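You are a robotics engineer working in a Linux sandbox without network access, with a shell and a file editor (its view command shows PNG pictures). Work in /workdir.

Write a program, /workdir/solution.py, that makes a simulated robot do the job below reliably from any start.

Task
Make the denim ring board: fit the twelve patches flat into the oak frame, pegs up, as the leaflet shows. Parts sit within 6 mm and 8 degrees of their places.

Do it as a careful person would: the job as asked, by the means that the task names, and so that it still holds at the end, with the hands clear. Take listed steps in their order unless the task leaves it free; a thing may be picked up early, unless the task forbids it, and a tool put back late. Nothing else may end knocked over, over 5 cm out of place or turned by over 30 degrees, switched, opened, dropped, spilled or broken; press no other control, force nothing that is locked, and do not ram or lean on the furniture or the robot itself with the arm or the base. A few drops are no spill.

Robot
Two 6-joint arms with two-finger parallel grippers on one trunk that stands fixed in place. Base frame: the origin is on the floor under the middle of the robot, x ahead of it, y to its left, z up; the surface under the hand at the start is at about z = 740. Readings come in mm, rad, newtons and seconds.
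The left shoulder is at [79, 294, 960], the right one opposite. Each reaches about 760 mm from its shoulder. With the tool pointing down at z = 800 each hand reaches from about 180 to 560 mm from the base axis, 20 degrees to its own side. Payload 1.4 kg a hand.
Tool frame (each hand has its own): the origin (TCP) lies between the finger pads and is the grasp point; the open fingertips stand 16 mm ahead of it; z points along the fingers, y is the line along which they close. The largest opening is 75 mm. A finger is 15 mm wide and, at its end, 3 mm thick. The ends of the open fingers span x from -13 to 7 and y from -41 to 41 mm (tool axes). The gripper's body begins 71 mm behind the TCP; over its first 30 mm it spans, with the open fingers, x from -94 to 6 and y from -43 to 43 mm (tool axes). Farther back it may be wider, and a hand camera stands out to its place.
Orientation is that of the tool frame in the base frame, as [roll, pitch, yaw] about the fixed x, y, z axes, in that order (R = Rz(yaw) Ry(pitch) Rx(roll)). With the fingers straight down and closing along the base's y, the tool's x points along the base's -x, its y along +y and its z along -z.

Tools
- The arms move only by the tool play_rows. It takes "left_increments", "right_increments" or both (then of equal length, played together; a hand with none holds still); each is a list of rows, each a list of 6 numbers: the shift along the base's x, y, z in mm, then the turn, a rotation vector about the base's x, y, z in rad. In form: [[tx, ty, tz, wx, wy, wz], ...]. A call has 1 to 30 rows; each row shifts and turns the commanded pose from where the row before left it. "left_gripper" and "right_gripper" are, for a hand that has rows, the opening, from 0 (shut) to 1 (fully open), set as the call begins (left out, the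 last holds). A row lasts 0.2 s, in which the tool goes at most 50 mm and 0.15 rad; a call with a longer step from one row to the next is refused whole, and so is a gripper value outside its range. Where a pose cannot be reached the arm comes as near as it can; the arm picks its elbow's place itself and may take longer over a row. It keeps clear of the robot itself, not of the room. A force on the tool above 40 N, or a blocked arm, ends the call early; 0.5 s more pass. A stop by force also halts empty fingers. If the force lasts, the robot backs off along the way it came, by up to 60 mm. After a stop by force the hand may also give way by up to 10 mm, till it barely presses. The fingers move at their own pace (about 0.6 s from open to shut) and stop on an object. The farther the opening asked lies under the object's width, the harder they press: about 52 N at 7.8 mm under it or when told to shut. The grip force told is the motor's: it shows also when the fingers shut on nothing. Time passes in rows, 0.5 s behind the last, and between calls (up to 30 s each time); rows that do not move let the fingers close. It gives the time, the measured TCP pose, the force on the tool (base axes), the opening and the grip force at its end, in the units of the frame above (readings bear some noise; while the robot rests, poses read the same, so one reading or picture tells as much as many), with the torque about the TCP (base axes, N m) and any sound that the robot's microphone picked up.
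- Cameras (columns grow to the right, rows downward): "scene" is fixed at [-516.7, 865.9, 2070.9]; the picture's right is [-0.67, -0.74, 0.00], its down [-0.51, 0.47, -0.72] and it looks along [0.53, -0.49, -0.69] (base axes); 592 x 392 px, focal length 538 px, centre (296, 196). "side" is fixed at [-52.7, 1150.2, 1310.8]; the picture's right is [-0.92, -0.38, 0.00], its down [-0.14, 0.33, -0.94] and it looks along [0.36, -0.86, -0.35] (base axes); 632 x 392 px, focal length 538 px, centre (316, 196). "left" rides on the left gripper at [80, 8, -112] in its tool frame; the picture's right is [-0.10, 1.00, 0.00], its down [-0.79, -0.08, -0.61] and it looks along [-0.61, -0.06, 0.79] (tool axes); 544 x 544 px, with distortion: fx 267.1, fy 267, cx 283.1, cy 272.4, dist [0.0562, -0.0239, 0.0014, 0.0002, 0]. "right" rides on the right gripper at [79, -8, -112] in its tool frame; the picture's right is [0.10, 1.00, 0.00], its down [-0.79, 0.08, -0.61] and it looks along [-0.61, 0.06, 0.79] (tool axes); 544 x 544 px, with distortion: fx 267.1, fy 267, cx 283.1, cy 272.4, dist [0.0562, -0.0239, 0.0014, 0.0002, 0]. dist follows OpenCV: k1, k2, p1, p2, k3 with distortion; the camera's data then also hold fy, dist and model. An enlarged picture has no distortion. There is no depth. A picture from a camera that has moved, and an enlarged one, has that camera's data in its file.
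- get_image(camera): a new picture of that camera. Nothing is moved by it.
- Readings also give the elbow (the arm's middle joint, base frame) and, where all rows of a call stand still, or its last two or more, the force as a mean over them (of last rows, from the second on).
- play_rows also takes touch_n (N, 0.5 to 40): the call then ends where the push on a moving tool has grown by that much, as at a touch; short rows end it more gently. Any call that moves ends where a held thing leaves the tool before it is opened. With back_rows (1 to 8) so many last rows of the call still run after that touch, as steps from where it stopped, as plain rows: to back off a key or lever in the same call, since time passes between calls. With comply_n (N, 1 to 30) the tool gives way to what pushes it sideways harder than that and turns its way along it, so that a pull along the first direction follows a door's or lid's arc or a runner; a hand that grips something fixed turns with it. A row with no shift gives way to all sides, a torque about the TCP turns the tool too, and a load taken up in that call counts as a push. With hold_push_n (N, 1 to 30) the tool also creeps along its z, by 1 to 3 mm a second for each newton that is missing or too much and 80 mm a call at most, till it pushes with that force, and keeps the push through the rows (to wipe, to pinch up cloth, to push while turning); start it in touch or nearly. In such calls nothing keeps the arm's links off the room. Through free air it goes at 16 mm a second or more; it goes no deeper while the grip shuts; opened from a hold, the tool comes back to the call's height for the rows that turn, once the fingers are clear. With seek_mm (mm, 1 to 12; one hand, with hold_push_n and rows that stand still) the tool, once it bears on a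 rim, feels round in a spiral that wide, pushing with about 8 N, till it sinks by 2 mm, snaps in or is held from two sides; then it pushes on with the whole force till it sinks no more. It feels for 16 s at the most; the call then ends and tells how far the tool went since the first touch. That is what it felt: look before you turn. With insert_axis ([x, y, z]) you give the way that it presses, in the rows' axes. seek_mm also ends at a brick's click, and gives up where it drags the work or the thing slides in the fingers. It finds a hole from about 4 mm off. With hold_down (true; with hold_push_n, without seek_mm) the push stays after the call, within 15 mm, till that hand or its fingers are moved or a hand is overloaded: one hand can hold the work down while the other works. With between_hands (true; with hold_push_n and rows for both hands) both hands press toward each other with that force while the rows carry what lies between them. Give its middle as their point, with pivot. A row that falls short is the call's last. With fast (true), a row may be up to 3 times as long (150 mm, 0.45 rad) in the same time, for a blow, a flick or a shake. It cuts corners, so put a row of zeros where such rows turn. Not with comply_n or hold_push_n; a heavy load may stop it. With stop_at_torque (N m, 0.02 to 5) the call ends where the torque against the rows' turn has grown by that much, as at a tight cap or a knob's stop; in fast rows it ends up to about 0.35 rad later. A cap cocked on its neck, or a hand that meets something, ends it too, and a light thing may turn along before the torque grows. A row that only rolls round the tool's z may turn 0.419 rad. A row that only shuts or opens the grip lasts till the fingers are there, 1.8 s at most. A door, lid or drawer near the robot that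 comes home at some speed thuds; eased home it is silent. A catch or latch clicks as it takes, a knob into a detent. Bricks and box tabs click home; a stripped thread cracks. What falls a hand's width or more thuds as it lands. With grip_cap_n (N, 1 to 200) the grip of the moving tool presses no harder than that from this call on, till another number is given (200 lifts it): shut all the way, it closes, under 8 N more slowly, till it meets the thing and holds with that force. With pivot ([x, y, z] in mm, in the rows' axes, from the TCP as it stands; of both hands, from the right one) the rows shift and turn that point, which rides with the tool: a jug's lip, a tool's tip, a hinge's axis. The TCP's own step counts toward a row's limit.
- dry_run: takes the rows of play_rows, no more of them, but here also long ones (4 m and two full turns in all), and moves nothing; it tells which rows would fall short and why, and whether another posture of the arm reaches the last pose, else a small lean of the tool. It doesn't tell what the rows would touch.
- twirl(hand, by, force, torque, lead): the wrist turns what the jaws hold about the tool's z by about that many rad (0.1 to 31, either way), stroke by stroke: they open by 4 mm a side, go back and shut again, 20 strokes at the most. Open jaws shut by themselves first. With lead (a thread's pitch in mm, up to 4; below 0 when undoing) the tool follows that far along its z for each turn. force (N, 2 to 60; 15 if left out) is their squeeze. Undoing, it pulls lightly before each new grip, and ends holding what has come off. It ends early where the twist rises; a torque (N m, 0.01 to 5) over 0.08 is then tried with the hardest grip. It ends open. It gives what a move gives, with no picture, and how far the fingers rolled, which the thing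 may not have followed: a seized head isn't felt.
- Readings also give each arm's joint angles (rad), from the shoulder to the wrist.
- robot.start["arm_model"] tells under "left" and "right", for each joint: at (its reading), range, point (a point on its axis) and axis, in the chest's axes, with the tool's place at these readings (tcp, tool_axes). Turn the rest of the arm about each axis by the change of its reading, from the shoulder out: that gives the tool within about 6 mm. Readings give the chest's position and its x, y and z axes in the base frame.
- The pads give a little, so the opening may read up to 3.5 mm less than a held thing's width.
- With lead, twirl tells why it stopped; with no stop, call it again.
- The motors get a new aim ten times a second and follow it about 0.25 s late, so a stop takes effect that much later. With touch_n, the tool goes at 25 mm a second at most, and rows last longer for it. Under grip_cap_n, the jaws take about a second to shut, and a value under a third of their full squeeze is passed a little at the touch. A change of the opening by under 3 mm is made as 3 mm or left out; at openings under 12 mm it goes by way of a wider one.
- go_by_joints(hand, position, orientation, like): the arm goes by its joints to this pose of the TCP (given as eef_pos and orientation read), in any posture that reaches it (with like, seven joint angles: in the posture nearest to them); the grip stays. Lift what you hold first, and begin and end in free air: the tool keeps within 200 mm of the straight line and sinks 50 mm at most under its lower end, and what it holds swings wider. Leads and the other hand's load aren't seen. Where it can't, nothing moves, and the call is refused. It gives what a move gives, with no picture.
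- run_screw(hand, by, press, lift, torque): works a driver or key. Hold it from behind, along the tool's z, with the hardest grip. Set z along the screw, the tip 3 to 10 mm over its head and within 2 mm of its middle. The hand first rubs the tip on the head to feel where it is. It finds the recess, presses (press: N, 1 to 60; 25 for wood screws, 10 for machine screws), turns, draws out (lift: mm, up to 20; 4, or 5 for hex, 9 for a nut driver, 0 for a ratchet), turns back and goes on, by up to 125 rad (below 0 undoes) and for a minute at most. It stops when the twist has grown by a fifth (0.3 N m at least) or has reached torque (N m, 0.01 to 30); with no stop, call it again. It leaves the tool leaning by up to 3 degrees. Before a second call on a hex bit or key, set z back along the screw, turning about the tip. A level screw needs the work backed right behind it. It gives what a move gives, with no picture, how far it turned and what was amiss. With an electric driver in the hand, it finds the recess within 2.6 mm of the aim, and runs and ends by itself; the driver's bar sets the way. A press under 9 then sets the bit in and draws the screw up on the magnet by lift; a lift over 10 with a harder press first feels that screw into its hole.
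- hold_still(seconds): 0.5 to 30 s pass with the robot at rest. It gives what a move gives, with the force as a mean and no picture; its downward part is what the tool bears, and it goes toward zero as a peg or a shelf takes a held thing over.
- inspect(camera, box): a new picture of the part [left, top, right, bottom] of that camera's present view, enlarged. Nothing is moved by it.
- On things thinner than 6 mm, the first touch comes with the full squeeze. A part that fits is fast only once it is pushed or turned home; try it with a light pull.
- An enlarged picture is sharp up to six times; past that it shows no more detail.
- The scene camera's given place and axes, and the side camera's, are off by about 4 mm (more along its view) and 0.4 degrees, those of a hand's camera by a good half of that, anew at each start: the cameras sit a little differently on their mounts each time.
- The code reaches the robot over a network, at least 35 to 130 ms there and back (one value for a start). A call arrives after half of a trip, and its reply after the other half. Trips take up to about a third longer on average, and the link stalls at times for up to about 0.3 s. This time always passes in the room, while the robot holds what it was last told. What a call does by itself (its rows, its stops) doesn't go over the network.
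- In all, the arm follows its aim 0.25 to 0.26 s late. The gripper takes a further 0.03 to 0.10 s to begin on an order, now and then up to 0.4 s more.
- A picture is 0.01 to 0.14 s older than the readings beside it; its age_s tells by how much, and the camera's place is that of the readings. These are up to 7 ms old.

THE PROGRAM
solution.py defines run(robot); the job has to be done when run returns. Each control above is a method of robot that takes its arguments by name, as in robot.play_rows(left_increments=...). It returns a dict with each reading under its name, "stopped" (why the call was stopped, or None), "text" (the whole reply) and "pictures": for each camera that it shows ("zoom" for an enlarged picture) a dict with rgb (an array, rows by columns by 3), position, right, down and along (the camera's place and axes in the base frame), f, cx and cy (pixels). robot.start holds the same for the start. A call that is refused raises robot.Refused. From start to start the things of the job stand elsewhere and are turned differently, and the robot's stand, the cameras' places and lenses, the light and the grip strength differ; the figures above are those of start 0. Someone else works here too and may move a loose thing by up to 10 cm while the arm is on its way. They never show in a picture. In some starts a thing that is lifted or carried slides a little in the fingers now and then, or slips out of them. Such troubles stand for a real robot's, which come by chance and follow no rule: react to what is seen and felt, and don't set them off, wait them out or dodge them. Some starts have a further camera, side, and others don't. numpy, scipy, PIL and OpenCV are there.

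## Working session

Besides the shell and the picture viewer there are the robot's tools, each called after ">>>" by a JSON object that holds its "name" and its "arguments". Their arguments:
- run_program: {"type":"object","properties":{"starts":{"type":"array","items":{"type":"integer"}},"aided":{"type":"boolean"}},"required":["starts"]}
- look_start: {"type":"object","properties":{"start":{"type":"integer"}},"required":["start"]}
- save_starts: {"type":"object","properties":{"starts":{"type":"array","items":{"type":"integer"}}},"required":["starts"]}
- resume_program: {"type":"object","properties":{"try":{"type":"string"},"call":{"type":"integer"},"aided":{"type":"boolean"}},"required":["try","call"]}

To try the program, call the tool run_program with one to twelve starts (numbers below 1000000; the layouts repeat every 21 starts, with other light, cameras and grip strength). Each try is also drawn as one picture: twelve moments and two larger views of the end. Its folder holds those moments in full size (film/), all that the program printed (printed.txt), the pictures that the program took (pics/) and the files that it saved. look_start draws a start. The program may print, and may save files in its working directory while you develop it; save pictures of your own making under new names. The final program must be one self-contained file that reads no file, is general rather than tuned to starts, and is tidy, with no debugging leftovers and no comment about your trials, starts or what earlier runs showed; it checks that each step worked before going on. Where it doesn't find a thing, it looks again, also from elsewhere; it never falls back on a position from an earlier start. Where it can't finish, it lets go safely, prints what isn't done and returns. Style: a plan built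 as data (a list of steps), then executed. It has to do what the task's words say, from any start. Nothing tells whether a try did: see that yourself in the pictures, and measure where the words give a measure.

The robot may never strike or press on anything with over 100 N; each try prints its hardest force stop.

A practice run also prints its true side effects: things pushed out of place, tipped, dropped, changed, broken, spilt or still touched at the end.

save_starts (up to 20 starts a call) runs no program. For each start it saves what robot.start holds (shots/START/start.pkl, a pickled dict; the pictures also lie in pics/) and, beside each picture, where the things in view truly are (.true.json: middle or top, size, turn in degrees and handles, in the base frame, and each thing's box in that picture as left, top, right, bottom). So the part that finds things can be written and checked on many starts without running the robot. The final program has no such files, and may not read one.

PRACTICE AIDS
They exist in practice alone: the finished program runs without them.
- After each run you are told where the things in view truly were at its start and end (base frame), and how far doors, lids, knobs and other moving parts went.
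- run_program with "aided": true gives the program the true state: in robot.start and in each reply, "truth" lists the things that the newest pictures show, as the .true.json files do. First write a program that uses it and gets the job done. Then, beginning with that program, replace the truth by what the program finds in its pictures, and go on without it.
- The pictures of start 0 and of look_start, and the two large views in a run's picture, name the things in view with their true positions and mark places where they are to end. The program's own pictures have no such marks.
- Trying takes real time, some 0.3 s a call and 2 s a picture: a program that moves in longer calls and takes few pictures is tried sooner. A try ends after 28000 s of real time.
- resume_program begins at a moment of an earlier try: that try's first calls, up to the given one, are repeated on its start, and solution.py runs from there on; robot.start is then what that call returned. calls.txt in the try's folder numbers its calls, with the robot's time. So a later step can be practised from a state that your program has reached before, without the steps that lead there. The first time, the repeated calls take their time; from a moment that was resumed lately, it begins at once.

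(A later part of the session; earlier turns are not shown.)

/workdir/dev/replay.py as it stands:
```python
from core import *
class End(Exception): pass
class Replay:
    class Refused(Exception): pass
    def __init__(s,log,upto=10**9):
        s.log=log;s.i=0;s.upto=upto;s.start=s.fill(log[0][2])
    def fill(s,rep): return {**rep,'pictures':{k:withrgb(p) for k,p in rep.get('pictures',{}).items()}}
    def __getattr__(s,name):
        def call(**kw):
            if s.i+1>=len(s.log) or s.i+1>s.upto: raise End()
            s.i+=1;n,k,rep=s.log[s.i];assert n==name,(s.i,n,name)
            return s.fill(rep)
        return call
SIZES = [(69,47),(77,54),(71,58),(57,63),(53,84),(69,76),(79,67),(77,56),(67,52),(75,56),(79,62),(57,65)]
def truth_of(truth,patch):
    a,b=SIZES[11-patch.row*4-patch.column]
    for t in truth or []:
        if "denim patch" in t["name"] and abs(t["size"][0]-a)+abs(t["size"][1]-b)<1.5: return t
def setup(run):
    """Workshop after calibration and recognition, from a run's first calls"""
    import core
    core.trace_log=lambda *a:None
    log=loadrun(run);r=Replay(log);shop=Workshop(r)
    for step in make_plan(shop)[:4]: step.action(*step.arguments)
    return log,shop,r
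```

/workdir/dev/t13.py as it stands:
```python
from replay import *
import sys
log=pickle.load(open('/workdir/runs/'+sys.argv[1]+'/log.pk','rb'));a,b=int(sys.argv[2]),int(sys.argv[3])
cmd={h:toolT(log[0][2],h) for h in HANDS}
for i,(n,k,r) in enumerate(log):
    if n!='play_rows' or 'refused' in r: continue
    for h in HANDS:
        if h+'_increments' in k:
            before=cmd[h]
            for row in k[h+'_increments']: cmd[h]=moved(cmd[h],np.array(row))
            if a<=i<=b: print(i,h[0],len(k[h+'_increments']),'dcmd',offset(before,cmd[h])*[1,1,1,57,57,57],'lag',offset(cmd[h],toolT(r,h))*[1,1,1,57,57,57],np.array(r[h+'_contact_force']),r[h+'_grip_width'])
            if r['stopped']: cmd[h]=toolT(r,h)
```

>>> {"name": "run_program", "arguments": {"starts": [2,7], "aided": true}}

```text
start 2: the program ran to its end; ended at 169 s after 137 calls; force stops 0; side effects: none; picture: runs/015_start2/film.png
truly, at the start (base frame, mm): dark denim patch middle [412.0, -149.0, 758.0], turned 65.0 degrees; pale denim patch middle [574.0, 484.0, 758.0], turned -70.0 degrees; grey denim patch middle [639.0, -333.0, 758.0], turned -115.0 degrees; cream denim patch middle [364.0, 345.0, 758.0], turned 30.0 degrees; grey denim patch middle [678.0, 428.0, 758.0], turned -91.0 degrees; cream denim patch middle [297.0, -306.0, 758.0], turned -172.0 degrees; dark denim patch middle [570.0, 275.0, 758.0], turned -169.0 degrees; pale denim patch middle [294.0, 61.0, 758.0], turned 118.0 degrees; pale denim patch middle [798.0, -245.0, 758.0], turned 96.0 degrees; dark denim patch middle [553.0, 378.0, 758.0], turned 48.0 degrees; cream denim patch middle [634.0, -188.0, 758.0], turned -109.0 degrees; grey denim patch middle [382.0, 449.0, 758.0],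 turned -84.0 degrees; oak frame middle [510.0, 80.0, 749.0], turned -90.0 degrees
truly, at the end (base frame, mm): dark denim patch middle [412.0, -149.0, 758.0], turned 65.0 degrees; pale denim patch middle [574.0, 484.0, 758.0], turned -70.0 degrees; grey denim patch middle [639.0, -333.0, 758.0], turned -115.0 degrees; cream denim patch middle [364.0, 345.0, 758.0], turned 30.0 degrees; grey denim patch middle [678.0, 428.0, 758.0], turned -91.0 degrees; cream denim patch middle [297.0, -306.0, 758.0], turned -172.0 degrees; dark denim patch middle [570.0, 275.0, 758.0], turned -169.0 degrees; pale denim patch middle [294.0, 61.0, 758.0], turned 118.0 degrees; pale denim patch middle [798.0, -245.0, 759.0], turned 95.0 degrees; dark denim patch middle [553.0, 378.0, 758.0], turned 48.0 degrees; cream denim patch middle [322.0, -66.0, 759.0], turned -100.0 degrees; grey denim patch middle [382.0, 449.0, 758.0], turned -84.0 degrees
99 trouble pale patch 4 of row 1 the arm was stopped on its way
104 trouble pale patch 4 of row 1 the arm was stopped on its way
113 trouble pale patch 4 of row 1 the arm was stopped on its way
118 trouble pale patch 4 of row 1 the arm was stopped on its way
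123 trouble pale patch 4 of row 1 the arm was stopped on its way
128 trouble pale patch 4 of row 1 the arm was stopped on its way
133 trouble pale patch 4 of row 1 the arm was stopped on its way
Could not far: the arm was stopped on its way.
Not done: far
calls 137 cpu 9

start 7: the program ran to its end; ended at 172 s after 136 calls; force stops 0; side effects: none; picture: runs/015_start7/film.png
truly, at the start (base frame, mm): dark denim patch middle [400.0, -314.0, 758.0], turned -11.0 degrees; pale denim patch middle [680.0, 154.0, 758.0], turned -66.0 degrees; grey denim patch middle [674.0, -283.0, 758.0], turned 86.0 degrees; cream denim patch middle [567.0, 143.0, 758.0], turned -85.0 degrees; grey denim patch middle [794.0, 193.0, 758.0], turned 100.0 degrees; cream denim patch middle [483.0, -434.0, 758.0], turned 53.0 degrees; dark denim patch middle [512.0, 298.0, 758.0], turned -69.0 degrees; pale denim patch middle [339.0, -147.0, 758.0], turned -139.0 degrees; pale denim patch middle [566.0, -614.0, 758.0], turned 57.0 degrees; dark denim patch middle [291.0, 0.0, 758.0], turned 50.0 degrees; cream denim patch middle [611.0, -413.0, 758.0], turned -77.0 degrees; grey denim patch middle [360.0, 311.0, 758.0], turned 39.0 degrees; oak frame middle [510.0, -120.0, 749.0], turned -90.0 degrees
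truly, at the end (base frame, mm): dark denim patch middle [400.0, -314.0, 758.0], turned -11.0 degrees; pale denim patch middle [679.0, 154.0, 759.0], turned -66.0 degrees; grey denim patch middle [674.0, -283.0, 758.0], turned 86.0 degrees; cream denim patch middle [567.0, 143.0, 758.0], turned -85.0 degrees; grey denim patch middle [792.0, 194.0, 759.0], turned 100.0 degrees; cream denim patch middle [483.0, -434.0, 758.0], turned 53.0 degrees; dark denim patch middle [512.0, 298.0, 758.0], turned -69.0 degrees; pale denim patch middle [339.0, -147.0, 758.0], turned -139.0 degrees; pale denim patch middle [566.0, -614.0, 758.0], turned 57.0 degrees; dark denim patch middle [291.0, 0.0, 758.0], turned 50.0 degrees; cream denim patch middle [611.0, -413.0, 758.0], turned -77.0 degrees; grey denim patch middle [360.0, 311.0, 758.0], turned 39.0 degrees; red square mop pad middle [480.0, 495.0, 753.0], turned -100.0 degrees; teal square mop pad middle [477.0, 570.0, 753.0], turned -82.0 degrees; red square mop pad middle [555.0, 492.0, 753.0], turned -76.0 degrees; teal square mop pad middle [553.0, 568.0, 753.0], turned -85.0 degrees
81 trouble grey patch 4 of row 2 the arm was stopped on its way
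86 trouble grey patch 4 of row 2 the arm was stopped on its way
91 trouble grey patch 4 of row 2 the arm was stopped on its way
96 trouble grey patch 4 of row 2 the arm was stopped on its way
101 trouble grey patch 4 of row 2 the arm was stopped on its way
117 trouble grey patch 4 of row 2 the arm was stopped on its way
121 trouble grey patch 4 of row 2 the arm was stopped on its way
Could not far: the arm was stopped on its way.
Not done: far
calls 136 cpu 8
```

```bash
cd /workdir/dev && for r in 2 7; do grep -v "frame share\|shift" ../runs/015_start$r/trace.txt | cut -c1-170 | head -14; done; python3 t13.py 015_start2 88 104; python3 t13.py 015_start7 70 82
```

```text
73 carry cream #1 cost 2.6 right hd 20 tilt 30 from [632.1 -180.6 740.1 -110.0] to [320.0 -60.0]
79 at peg [-0.3 0.1 0.8]
87 carry pale #3 PULL cost 6.2 right z [0.8 -10.0 -0.0 8.5 0.7 -5.3] from [795.6 -238.1 740.1 95.0]
94 at peg [0.4 -0.1 0.7]
97 carry pale #3 cost 7.8 right hd 0 tilt 49 from [739.1 -247.9 740.1 95.4] to [280.0 -180.0]
99 trouble pale patch 4 of row 1 the arm was stopped on its way
102 carry pale #3 cost 7.8 right hd 0 tilt 49 from [739.1 -247.9 740.1 95.4] to [280.0 -180.0]
104 trouble pale patch 4 of row 1 the arm was stopped on its way
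107 carry pale #3 cost 7.8 right hd 0 tilt 49 from [739.1 -247.9 740.1 95.4] to [280.0 -180.0]
110 fit share 0.19 n 11
111 carry pale #3 PULL cost 6.3 right z [0.8 -10.0 -0.0 8.5 0.6 -5.3] from [804.0 -243.7 740.1 95.0]
113 trouble pale patch 4 of row 1 the arm was stopped on its way
116 carry pale #3 PULL cost 6.3 right z [0.8 -10.0 -0.0 8.5 0.6 -5.3] from [804.0 -243.7 740.1 95.0]
118 trouble pale patch 4 of row 1 the arm was stopped on its way
70 carry grey #7 PULL cost 6.5 left z [0.2 -10.0 -0.0 8.5 0.2 -5.3] from [800.8 187.4 739.9 100.0]
76 at peg [1.0 -0.1 1.2]
79 carry grey #7 cost 9.4 left hd -10 tilt 52 from [741.7 189.7 739.9 99.8] to [360.0 100.0]
81 trouble grey patch 4 of row 2 the arm was stopped on its way
84 carry grey #7 cost 9.4 left hd -10 tilt 52 from [741.7 189.7 739.9 99.8] to [360.0 100.0]
86 trouble grey patch 4 of row 2 the arm was stopped on its way
89 carry grey #7 cost 9.4 left hd -10 tilt 52 from [741.7 189.7 739.9 99.8] to [360.0 100.0]
91 trouble grey patch 4 of row 2 the arm was stopped on its way
94 carry grey #7 cost 9.4 left hd -10 tilt 52 from [741.7 189.7 739.9 99.8] to [360.0 100.0]
96 trouble grey patch 4 of row 2 the arm was stopped on its way
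99 carry grey #7 cost 9.4 left hd -10 tilt 52 from [741.7 189.7 739.9 99.8] to [360.0 100.0]
101 trouble grey patch 4 of row 2 the arm was stopped on its way
104 carry grey #7 cost 9.4 left hd -10 tilt 52 from [741.7 189.7 739.9 99.8] to [360.0 100.0]
108 fit share 0.05 n 4
88 r 20 dcmd [ 447.11 -180.99   -9.99  -53.75  -35.96   42.53] lag [-0.34 -0.02  1.83  0.37 -0.23 -0.23] [-11.5  -2.9   2.1] 0.0
89 r 2 dcmd [0. 0. 0. 0. 0. 0.] lag [-0.44  0.08  2.53  0.37 -0.23 -0.23] [-6.7 -0.6  0.5] 0.0
91 r 6 dcmd [  3.15  -4.58 -53.45  -0.01   0.01  -0.  ] lag [-0.29 -0.74  1.38  0.22  0.43 -0.31] [-10.1  -0.9   2. ] 0.0
92 r 3 dcmd [ 0.26  0.58 -4.31 -0.17 -0.35  0.25] lag [ 0.35 -0.42  3.18  0.15  0.2  -0.37] [ 5.3  0.3 -1.7] 0.0
93 r 2 dcmd [-0.51 -0.12 -2.29  0.02  0.12  0.09] lag [ 1.16 -0.3   4.97  0.15 -0.27 -0.45] [1.6 0.8 0.5] 0.0
94 r 2 dcmd [-0.77 -0.12 -1.89  0.    0.4   0.08] lag [ 1.43 -0.48  5.16  0.13 -0.43 -0.2 ] [0.4 1.  0.5] 0.0
95 r 30 dcmd [-60.22  -4.89   6.32   0.01   0.27  -0.23] lag [ 0.74 -2.19 -2.95 -0.05 -0.04  0.06] [ 6.9  1.6 -4.6] 0.0
96 r 2 dcmd [0. 0. 8. 0. 0. 0.] lag [-0.06 -3.29 -2.95 -0.06  0.08  0.  ] [-2.3  0.   0.7] 0.0
97 r 5 dcmd [ 0.16 -3.56 59.07 -0.06  0.08  0.  ] lag [ 0.39  0.37 -2.92  0.01 -0.11  0.06] [ 3.2  0.  -1.5] 0.0
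98 r 19 dcmd [ 26.17   5.99  -1.73  72.74   7.53 -56.9 ] lag [-18.29  -2.81   2.61 -32.09  10.37  31.71] [-0.5 -0.2  0.1] 38.0
99 r 8 dcmd [ 18.29   2.81  -2.61  32.09 -10.37 -31.71] lag [-37.37  -6.03   1.53 -61.92  20.64  61.75] [ 4.8  0.8 -1.6] 38.0
100 r 1 dcmd [0. 0. 0. 0. 0. 0.] lag [-38.37  -6.03  -0.77 -61.81  21.02  61.99] [ 1.   0.  -0.2] 38.0
101 r 5 dcmd [-0.95 -0.08 59.73 -0.11  0.42  0.01] lag [-40.02  -6.65 -50.91 -61.34  20.74  62.14] [ 2.8  0.4 -0.8] 38.0
102 r 5 dcmd [ 2.65  0.62 52.43 -0.11 -0.04  0.06] lag [-43.87  -7.67 -93.34 -61.3   20.79  61.99] [-0.3  0.3 -1.3] 38.0
103 r 8 dcmd [ 23.89   4.31 -16.21  29.92 -10.76 -29.89] lag [-66.56 -11.08 -74.53 -87.46  30.    88.3 ] [-0.7 -0.2  0.2] 38.0
104 r 7 dcmd [ 22.69   3.41 -18.81  25.85  -9.88 -26.39] lag [ -85.95  -13.3   -57.22 -107.82   37.87  108.72] [-1.3  0.1  1. ] 38.0
71 l 26 dcmd [295.72 260.23 -62.79 -68.3   -2.5  105.67] lag [ 3.06 -3.2   7.35  0.12 -0.62 -0.08] [-7.8 -0.4  4.5] 0.0
72 l 2 dcmd [0. 0. 0. 0. 0. 0.] lag [ 2.86 -3.2   7.05  0.12 -0.62 -0.08] [-2.2 -0.5  1.6] 0.0
74 l 6 dcmd [  0.87   3.57 -52.83  -0.01   0.     0.  ] lag [ 0.3  -3.47  4.48  0.08 -0.05 -0.06] [ 1.  -0.6  0.7] 0.0
75 l 4 dcmd [-0.23  2.81 -6.78 -0.06  0.04  0.05] lag [ 1.63 -3.27  5.55  0.02 -0.31  0.  ] [-1.1 -0.5  1.3] 0.0
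76 l 2 dcmd [-1.08  0.37 -2.24  0.03  0.22 -0.04] lag [ 2.4  -3.24  6.2   0.11 -0.58  0.03] [-8.6  1.2  2.2] 0.0
77 l 30 dcmd [-61.02  -1.35   1.79  -0.08   0.33  -0.05] lag [ 1.73 -0.39 -2.89  0.02  0.06  0.29] [ 6.4 -0.5 -4.2] 0.0
78 l 3 dcmd [ 0.  0. 12.  0.  0.  0.] lag [ 1.53 -0.69 -3.29  0.08  0.06  0.17] [ 1.1 -0.5 -1.9] 0.0
79 l 5 dcmd [ 1.61 -0.51 58.74  0.08  0.06  0.17] lag [ 0.71 -0.08 -3.83  0.06  0.17  0.01] [ 1.5 -0.3 -2.7] 0.0
80 l 18 dcmd [ 28.99   4.57   7.    71.72  -1.8  -64.74] lag [-17.78  -8.75  -1.23 -35.42  15.15  40.18] [-7.3 -0.1  2.2] 38.1
81 l 9 dcmd [ 17.78   8.75   1.23  35.42 -15.15 -40.18] lag [-35.15 -14.81  -1.26 -70.15  30.07  79.95] [ 1.8  0.1 -1.4] 38.1
82 l 1 dcmd [0. 0. 0. 0. 0. 0.] lag [-35.35 -14.81  -1.66 -70.12  30.03  79.76] [-0.9  0.  -0.3] 38.1
```

View /workdir/runs/015_start2/film.png

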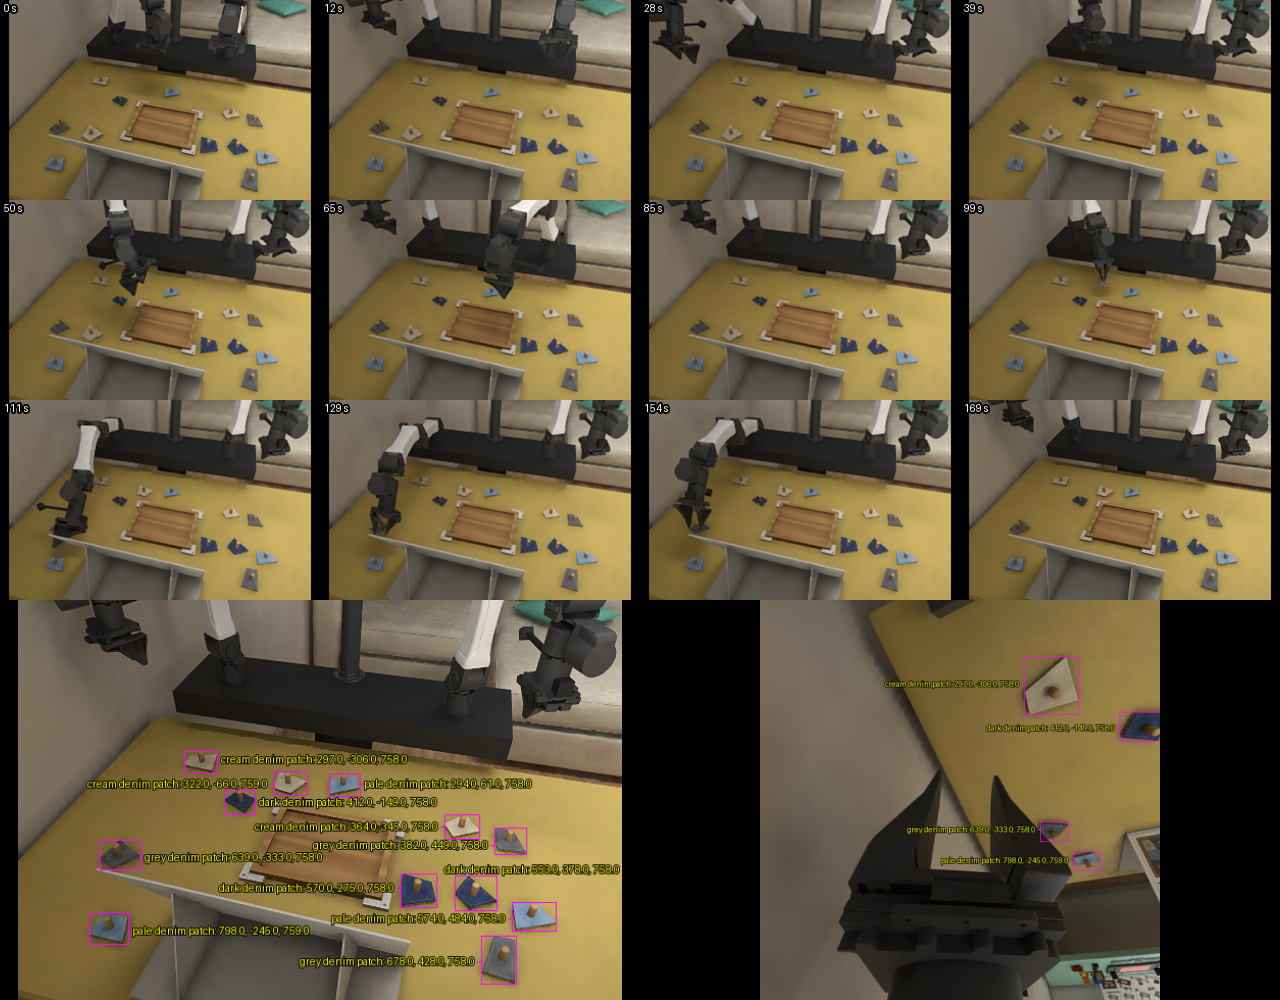

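```bash
cd /workdir/dev && ls && wc -l src/* && cat build.sh && cat src/10_head.py src/20_kin.py
```

```text
base0.py
build.sh
cal1.py
core.py
e1.py
e2.py
e3.py
e4.py
e5.py
edit.py
exp_dry.py
exp_far.py
exp_zoom.py
fit0.py
hook.py
kin.py
kin0.py
lay.py
leaf.py
leaf2.py
mock.py
mont.py
pic.py
replay.py
score.py
src
t1.py
t10.py
t11.py
t12.py
t13.py
t14.py
t15.py
t16.py
t17.py
t18.py
t19.py
t2.py
t20.py
t21.py
t22.py
t23.py
t24.py
t25.py
t26.py
t27.py
t28.py
t29.py
t3.py
t30.py
t4.py
t5.py
t6.py
t7.py
t8.py
t9.py
v0.py
  167 src/10_head.py
  176 src/20_kin.py
  221 src/30_vision.py
  146 src/32_find.py
  147 src/40_arm.py
  207 src/50_plan.py
  457 src/60_job.py
 1521 total
#!/bin/sh
# build.sh [extra files]: src + extras -> solution.py
cd /workdir/dev; cat src/*.py "$@" > ../solution.py; python3 -m py_compile ../solution.py && wc -l ../solution.py
"""Make the denim ring board: fit twelve pegged patches into the oak frame, row by row.

The hand cameras find the frame and the patches by fitting their outlines; the same fits
calibrate each arm.  A patch is taken by its peg, set down beside its place and slid home.
Lengths are in mm, angles in rad, poses are 4 x 4 matrices in the base frame.
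"""
import itertools
from collections import namedtuple

import cv2
import numpy as np
from scipy.ndimage import gaussian_filter1d, maximum_filter1d
from scipy.optimize import linear_sum_assignment
from scipy.spatial.transform import Rotation

DEG = np.pi / 180
HANDS = {"left": 1, "right": -1}
UP = np.array([0.0, 0.0, 1.0])
ANGLES = np.arange(72) * 5 * DEG
FAN = np.c_[np.cos(ANGLES), np.sin(ANGLES)]
MAX_OPENING = 75.0
TABLE = 740.0

# The board as the leaflet draws it from above: x to the right, y away from the maker,
# z up from the table.  Rows are listed in the leaflet's order, each from right to left.
FRAME_OUT = (132.0, 104.0)
FRAME_IN = (117.2, 89.0)
RIM, FLOOR = 18.0, 9.0
THICK, PEG_TOP, PEG_RADIUS = 9.0, 37.0, 7.0
SEAM, STITCH = 1.36, 4.35
LEAFLET = [
    [("grey", [(76.7, 25.0), (117.2, 21.75), (117.2, 88.5), (58.6, 88.5)]),
     ("cream", [(-4.1, 31.45), (76.7, 25.0), (58.6, 88.5), (12.05, 88.5)]),
     ("dark", [(-48.6, 35.0), (-4.1, 31.45), (12.05, 88.5), (-64.65, 88.5)]),
     ("pale", [(-117.2, 40.5), (-48.6, 35.0), (-64.65, 88.5), (-117.2, 88.5)])],
    [("pale", [(38.55, -30.8), (117.2, -23.7), (117.2, 21.75), (56.65, 26.6)]),
     ("dark", [(-8.0, -35.0), (38.55, -30.8), (56.65, 26.6), (-24.1, 33.05)]),
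     ("cream", [(-78.6, -41.4), (-8.0, -35.0), (-24.1, 33.05), (-62.6, 36.15)]),
     ("grey", [(-117.2, -44.9), (-78.6, -41.4), (-62.6, 36.15), (-117.2, 40.5)])],
    [("cream", [(74.7, -88.5), (117.2, -88.5), (117.2, -23.7), (58.7, -29.0)]),
     ("grey", [(1.9, -88.5), (74.7, -88.5), (58.7, -29.0), (16.1, -32.85)]),
     ("pale", [(-46.75, -88.5), (1.9, -88.5), (16.1, -32.85), (-62.8, -40.0)]),
     ("dark", [(-117.2, -88.5), (-46.75, -88.5), (-62.8, -40.0), (-117.2, -44.9)])],
]
# Each row is built from both ends.  Its last patch is a wedge that slides in from the maker's side.
COLUMN_ORDER = [(0, 3, 2, 1), (0, 3, 1, 2), (0, 3, 2, 1)]


# ---------------------------------------------------------------- geometry

def turn(vector):
    return cv2.Rodrigues(np.array(vector, float))[0]


def turn_vector(R):
    return Rotation.from_matrix(R).as_rotvec()


def pose(position=(0, 0, 0), R=None):
    T = np.eye(4)
    T[:3, 3] = position
    if R is not None:
        T[:3, :3] = R
    return T


def flat_pose(x, y, z, yaw=0.0):
    return pose((x, y, z), turn((0, 0, yaw)))


def twist(six):
    """The pose for a small shift and turn; untwist is its inverse."""
    return pose(six[:3], turn(six[3:]))


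def untwist(T):
    return np.r_[T[:3, 3], turn_vector(T[:3, :3])]


def inverse(T):
    return pose(-T[:3, :3].T @ T[:3, 3], T[:3, :3].T)


def apply(T, points):
    return np.asarray(points, float) @ T[:3, :3].T + T[:3, 3]


def shifted(T, by):
    return pose(T[:3, 3] + by, T[:3, :3])


def twist_map(T):
    """Carries a twist given in the axes of T's source over to those of its target."""
    R, A = T[:3, :3], np.zeros((6, 6))
    A[:3, :3] = A[3:, 3:] = R
    A[:3, 3:] = np.cross(T[:3, 3], R.T).T
    return A


def yaw_of(T):
    return np.arctan2(T[1, 0] - T[0, 1], T[0, 0] + T[1, 1])


def lean_of(T):
    return np.arccos(np.clip(T[2, 2], -1, 1))


def wrap(angle):
    return (angle + np.pi) % (2 * np.pi) - np.pi


def dot(a, b):
    return (a * b).sum(-1)


def unit(v):
    return v / np.maximum(np.linalg.norm(v, axis=-1, keepdims=True), 1e-9)


def at_height(points, z):
    return np.c_[points, np.full(len(points), float(z))]


def prism(polygon, low, high):
    return np.r_[at_height(polygon, low), at_height(polygon, high)]


def rectangle(half):
    return np.array([(-1, -1), (1, -1), (1, 1), (-1, 1)]) * np.array(half, float)


def outward(polygon):
    """Outward normals of the sides of an anticlockwise polygon."""
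    along = unit(np.roll(polygon, -1, 0) - polygon)
    return np.c_[along[:, 1], -along[:, 0]]


def grown(polygon, by):
    n = outward(polygon)
    before = np.roll(n, 1, 0)
    return polygon + by * (n + before) / (1 + (n * before).sum(1))[:, None]


def centroid(polygon):
    m = cv2.moments(np.float32(polygon))
    return np.array([m["m10"], m["m01"]]) / m["m00"]


class Patch:
    """One patch.  Its own origin lies under its peg, its axes are those of the board."""

    def __init__(self, row, column, colour, cell):
        cell = np.array(cell)
        self.row, self.column, self.colour = row, column, colour
        self.name = f"{colour} patch {column + 1} of row {row + 1}"
        self.side = np.sign(COLUMN_ORDER[row][-1] - column)
        self.home = centroid(cell)
        self.outline = grown(cell, -SEAM / 2) - self.home
        self.pose = None
        self.fitted = False

    def corners(self, T, z=0.0):
        return apply(T, at_height(self.outline, z))


def leaflet_patches():
    return [Patch(row, column, *LEAFLET[row][column]) for row, order in enumerate(COLUMN_ORDER) for column in order]


# ---------------------------------------------------------------- the arms' build

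SHOULDER_OUT, UPPER_ARM, FOREARM, WRIST, ELBOW_BEND = 20.0, 264.0, 252.3, 73.9, 0.24
TCP_FROM_WRIST = np.array([44.0, 0.0, 166.3])
TURNING = [0, 1, 3, 4, 5, 6]
LINK_KG = (1.5, 1.0, 0.85, 0.8)

Sighting = namedtuple("Sighting", "hand tool read")


def tool_turn(heading, tilt):
    """Fingers down, closing level; the camera trails the heading and the tips lean along it."""
    return turn((0, 0, heading)) @ turn((0, -tilt, 0)) @ np.diag([-1.0, 1.0, -1.0])


class Linkage:
    """Nominal kinematics of one arm."""

    def __init__(self, hand, start):
        model = start["arm_model"][hand]
        self.side = HANDS[hand]
        self.base = np.array(start["chest position"]) + [*model["point"][0][:2], 0]
        self.low, self.high = np.array(model["range"])[TURNING].T

    def chain(self, q):
        """The joints' points and axes, and the tool's pose, at joint angles q."""
        s = self.side
        plane = turn((0, 0, -s * q[0]))
        pitches = (q[1], q[1] + q[2] - ELBOW_BEND, q[1] + q[2] + q[3])
        links = [plane @ [np.sin(a), 0, np.cos(a)] * length
                 for a, length in zip(pitches, (UPPER_ARM, FOREARM, WRIST))]
        points = self.base + np.cumsum([np.zeros(3), SHOULDER_OUT * plane[:, 0], *links, np.zeros(3)], 0)
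        wrist = plane @ turn((0, pitches[2], 0))
        R = wrist @ turn((-s * (q[4] - np.pi / 2), 0, 0)) @ turn((0, 0, -s * q[5]))
        axes = np.array([-s * UP, *[plane[:, 1]] * 3, -s * wrist[:, 0], -s * R[:, 2]])
        return points, axes, pose(points[5] + R @ TCP_FROM_WRIST, R)

    def solve(self, T):
        """Joint angles for one or many tool poses, and by how much the arm could stretch farther."""
        R, z = T[..., :3, :3], T[..., :3, 2]
        w = T[..., :3, 3] - R @ TCP_FROM_WRIST - self.base
        swing = np.arctan2(w[..., 1], w[..., 0])
        out = np.stack([np.cos(swing), np.sin(swing), 0 * swing], -1)
        pitch = np.arctan2(dot(z, out), z[..., 2]) % (2 * np.pi)
        r, h = dot(w, out) - SHOULDER_OUT - WRIST * np.sin(pitch), w[..., 2] - WRIST * np.cos(pitch)
        span = np.hypot(r, h)
        bend = np.arccos(np.clip((span ** 2 - UPPER_ARM ** 2 - FOREARM ** 2) / (2 * UPPER_ARM * FOREARM), -1, 1))
        lift = np.arctan2(r, h) - np.arctan2(FOREARM * np.sin(bend), UPPER_ARM + FOREARM * np.cos(bend))
        x = np.cos(pitch)[..., None] * out - np.sin(pitch)[..., None] * UP
        sideways = np.arcsin(np.clip(z[..., 1] * out[..., 0] - z[..., 0] * out[..., 1], -1, 1))
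        roll = np.arctan2(dot(R[..., 0], np.cross(z, x)), dot(R[..., 0], x))
        q = [-self.side * swing, lift, bend + ELBOW_BEND, pitch - lift - bend - ELBOW_BEND,
             np.pi / 2 + self.side * sideways, -self.side * roll]
        return np.stack(q, -1), UPPER_ARM + FOREARM - span

    def gravity(self, points, axes, T):
        """Rough torque of the links' weight on each joint, in N m."""
        centres = ((points[1] + points[2]) / 2, (points[2] + points[3]) / 2, points[4], apply(T, (-40, 0, -100)))
        torque = np.zeros(6)
        for last, centre, kg in zip((1, 2, 3, 5), centres, LINK_KG):
            moment = np.cross(centre - points[:last + 1], -9.81e-3 * kg * UP)
            torque[:last + 1] += (moment * axes[:last + 1]).sum(1)
        return torque


class Calibration:
    """What the readings get wrong, estimated from all sightings of the frame.

    Its state: the frame's x, y, the table's z and the frame's yaw; then for each arm six
    joint offsets, the sag of four joints under their load, the camera's seat and the arm's.
    """

    ARM_SPREAD = np.r_[np.array([0.5, 0.7, 0.6, 3.5, 2.5, 3, 0.03, 0.08, 0.4, 0.6]) * DEG,
                       [0.5] * 3, [0.3 * DEG] * 3, 13, 7, 6, 0.4 * DEG, 0.9 * DEG, 0.2 * DEG]
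    PLAY = np.array([0.22, 0.16, 0.2, 0.25, 0.22, 0.22]) * DEG
    NOISE = np.diag([0.3] * 3 + [0.05 * DEG] * 3) ** 2

    def __init__(self, linkages):
        self.linkages, self.sightings = linkages, []
        self.guess = np.r_[0, 0, TABLE, 0, np.zeros(44)]
        self.spread = np.r_[60, 60, 1, 8 * DEG, self.ARM_SPREAD, self.ARM_SPREAD]
        self.state, self.cov = self.guess.copy(), np.diag(self.spread ** 2)

    def begin(self, frame):
        self.guess[:4] = self.state[:4] = *frame[:3, 3], yaw_of(frame)

    def shift_camera(self, hand, shift):
        self.guess[self.part(hand)][10:13] = self.state[self.part(hand)][10:13] = shift

    def fix_frame(self):
        """From here on the frame is the datum, and sightings only correct the arms."""
        self.guess[:4], self.spread[:4] = self.state[:4], (0.01, 0.01, 0.01, 1e-4)

    @property
    def frame(self):
        return flat_pose(*self.state[:4])

    @property
    def table(self):
        return self.state[2]

    @staticmethod
    def part(hand):
        return slice(4, 26) if hand == "left" else slice(26, 48)

    def seat(self, hand):
        base = pose(self.linkages[hand].base)
        return base @ twist(self.state[self.part(hand)][16:]) @ inverse(base)

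    def bent(self, hand, q):
        """The joints' points and axes, the tool's pose and the joints' loads at readings q."""
        linkage, own = self.linkages[hand], self.state[self.part(hand)]
        load = linkage.gravity(*linkage.chain(q))[1:5]
        return *linkage.chain(q + own[:6] + np.r_[0, own[6:10] * load, 0]), load

    def real(self, hand, read):
        """Where the tool really is when it reads so."""
        q, _ = self.linkages[hand].solve(read)
        return self.seat(hand) @ self.bent(hand, q)[2] @ inverse(self.linkages[hand].chain(q)[2]) @ read

    def to_read(self, hand, real):
        """What the tool reads when it really is there."""
        read = real
        for _ in range(4):
            read = real @ inverse(self.real(hand, read)) @ read
        return read

    def room(self, hand, real):
        """Stretch left (mm) and the least distance to a joint's stop (rad) at one or many tool poses."""
        linkage = self.linkages[hand]
        q, slack = linkage.solve(inverse(self.seat(hand)) @ real)
        q = q - self.state[self.part(hand)][:6]
        return slack, np.minimum(q - linkage.low, linkage.high - q)[..., [0, 1, 3, 4, 5]].min(-1)

    def mount(self, view):
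        """The camera's pose in the tool's axes."""
        return twist(self.state[self.part(view.hand)][10:16]) @ inverse(view.tool) @ view.read

    def camera(self, view):
        return self.real(view.hand, view.tool) @ self.mount(view)

    def sensitivity(self, view, on_frame):
        """How a thing's pose in the camera moves with the state, and with the joints' play."""
        linkage = self.linkages[view.hand]
        points, axes, _, load = self.bent(view.hand, linkage.solve(view.tool)[0])
        back = inverse(self.camera(view))
        joints = -twist_map(back @ self.seat(view.hand)) @ np.c_[np.cross(points, axes), axes].T
        J = np.zeros((6, len(self.state)))
        J[:, self.part(view.hand)] = np.c_[joints, joints[:, 1:5] * load, -twist_map(inverse(self.mount(view))),
                                           -twist_map(back @ pose(linkage.base))]
        J[:, :4] = twist_map(back @ pose(self.state[:3]))[:, [0, 1, 2, 5]] * [on_frame, on_frame, 1, on_frame]
        return J, (joints * self.PLAY ** 2) @ joints.T

    def doubt(self, view, on_frame):
        """Covariance of a thing's pose in the camera, if its pose on the table or frame is known."""
        J, play = self.sensitivity(view, on_frame)
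        return J @ self.cov @ J.T + play + self.NOISE

    def learn(self, view, seen, cov):
        """Take in the frame's pose as seen in a view.  Sightings that disagree count less."""
        self.sightings.append((Sighting(view.hand, view.tool, view.read), seen, cov))
        for _ in range(3 if len(self.sightings) < 14 else 1):
            normal = np.diag(self.spread ** -2.0)
            pull = normal @ (self.guess - self.state)
            for index, (past, seen, cov) in enumerate(self.sightings):
                J, play = self.sensitivity(past, True)
                miss = untwist(seen @ inverse(self.frame) @ self.camera(past))
                weight = np.linalg.inv(cov + play + self.NOISE)
                if index < len(self.sightings) - 1:
                    weight /= 1 + miss @ weight @ miss / 30
                normal += J.T @ weight @ J
                pull += J.T @ weight @ miss
            self.cov = np.linalg.inv(normal)
            self.state = self.state + self.cov @ pull
```

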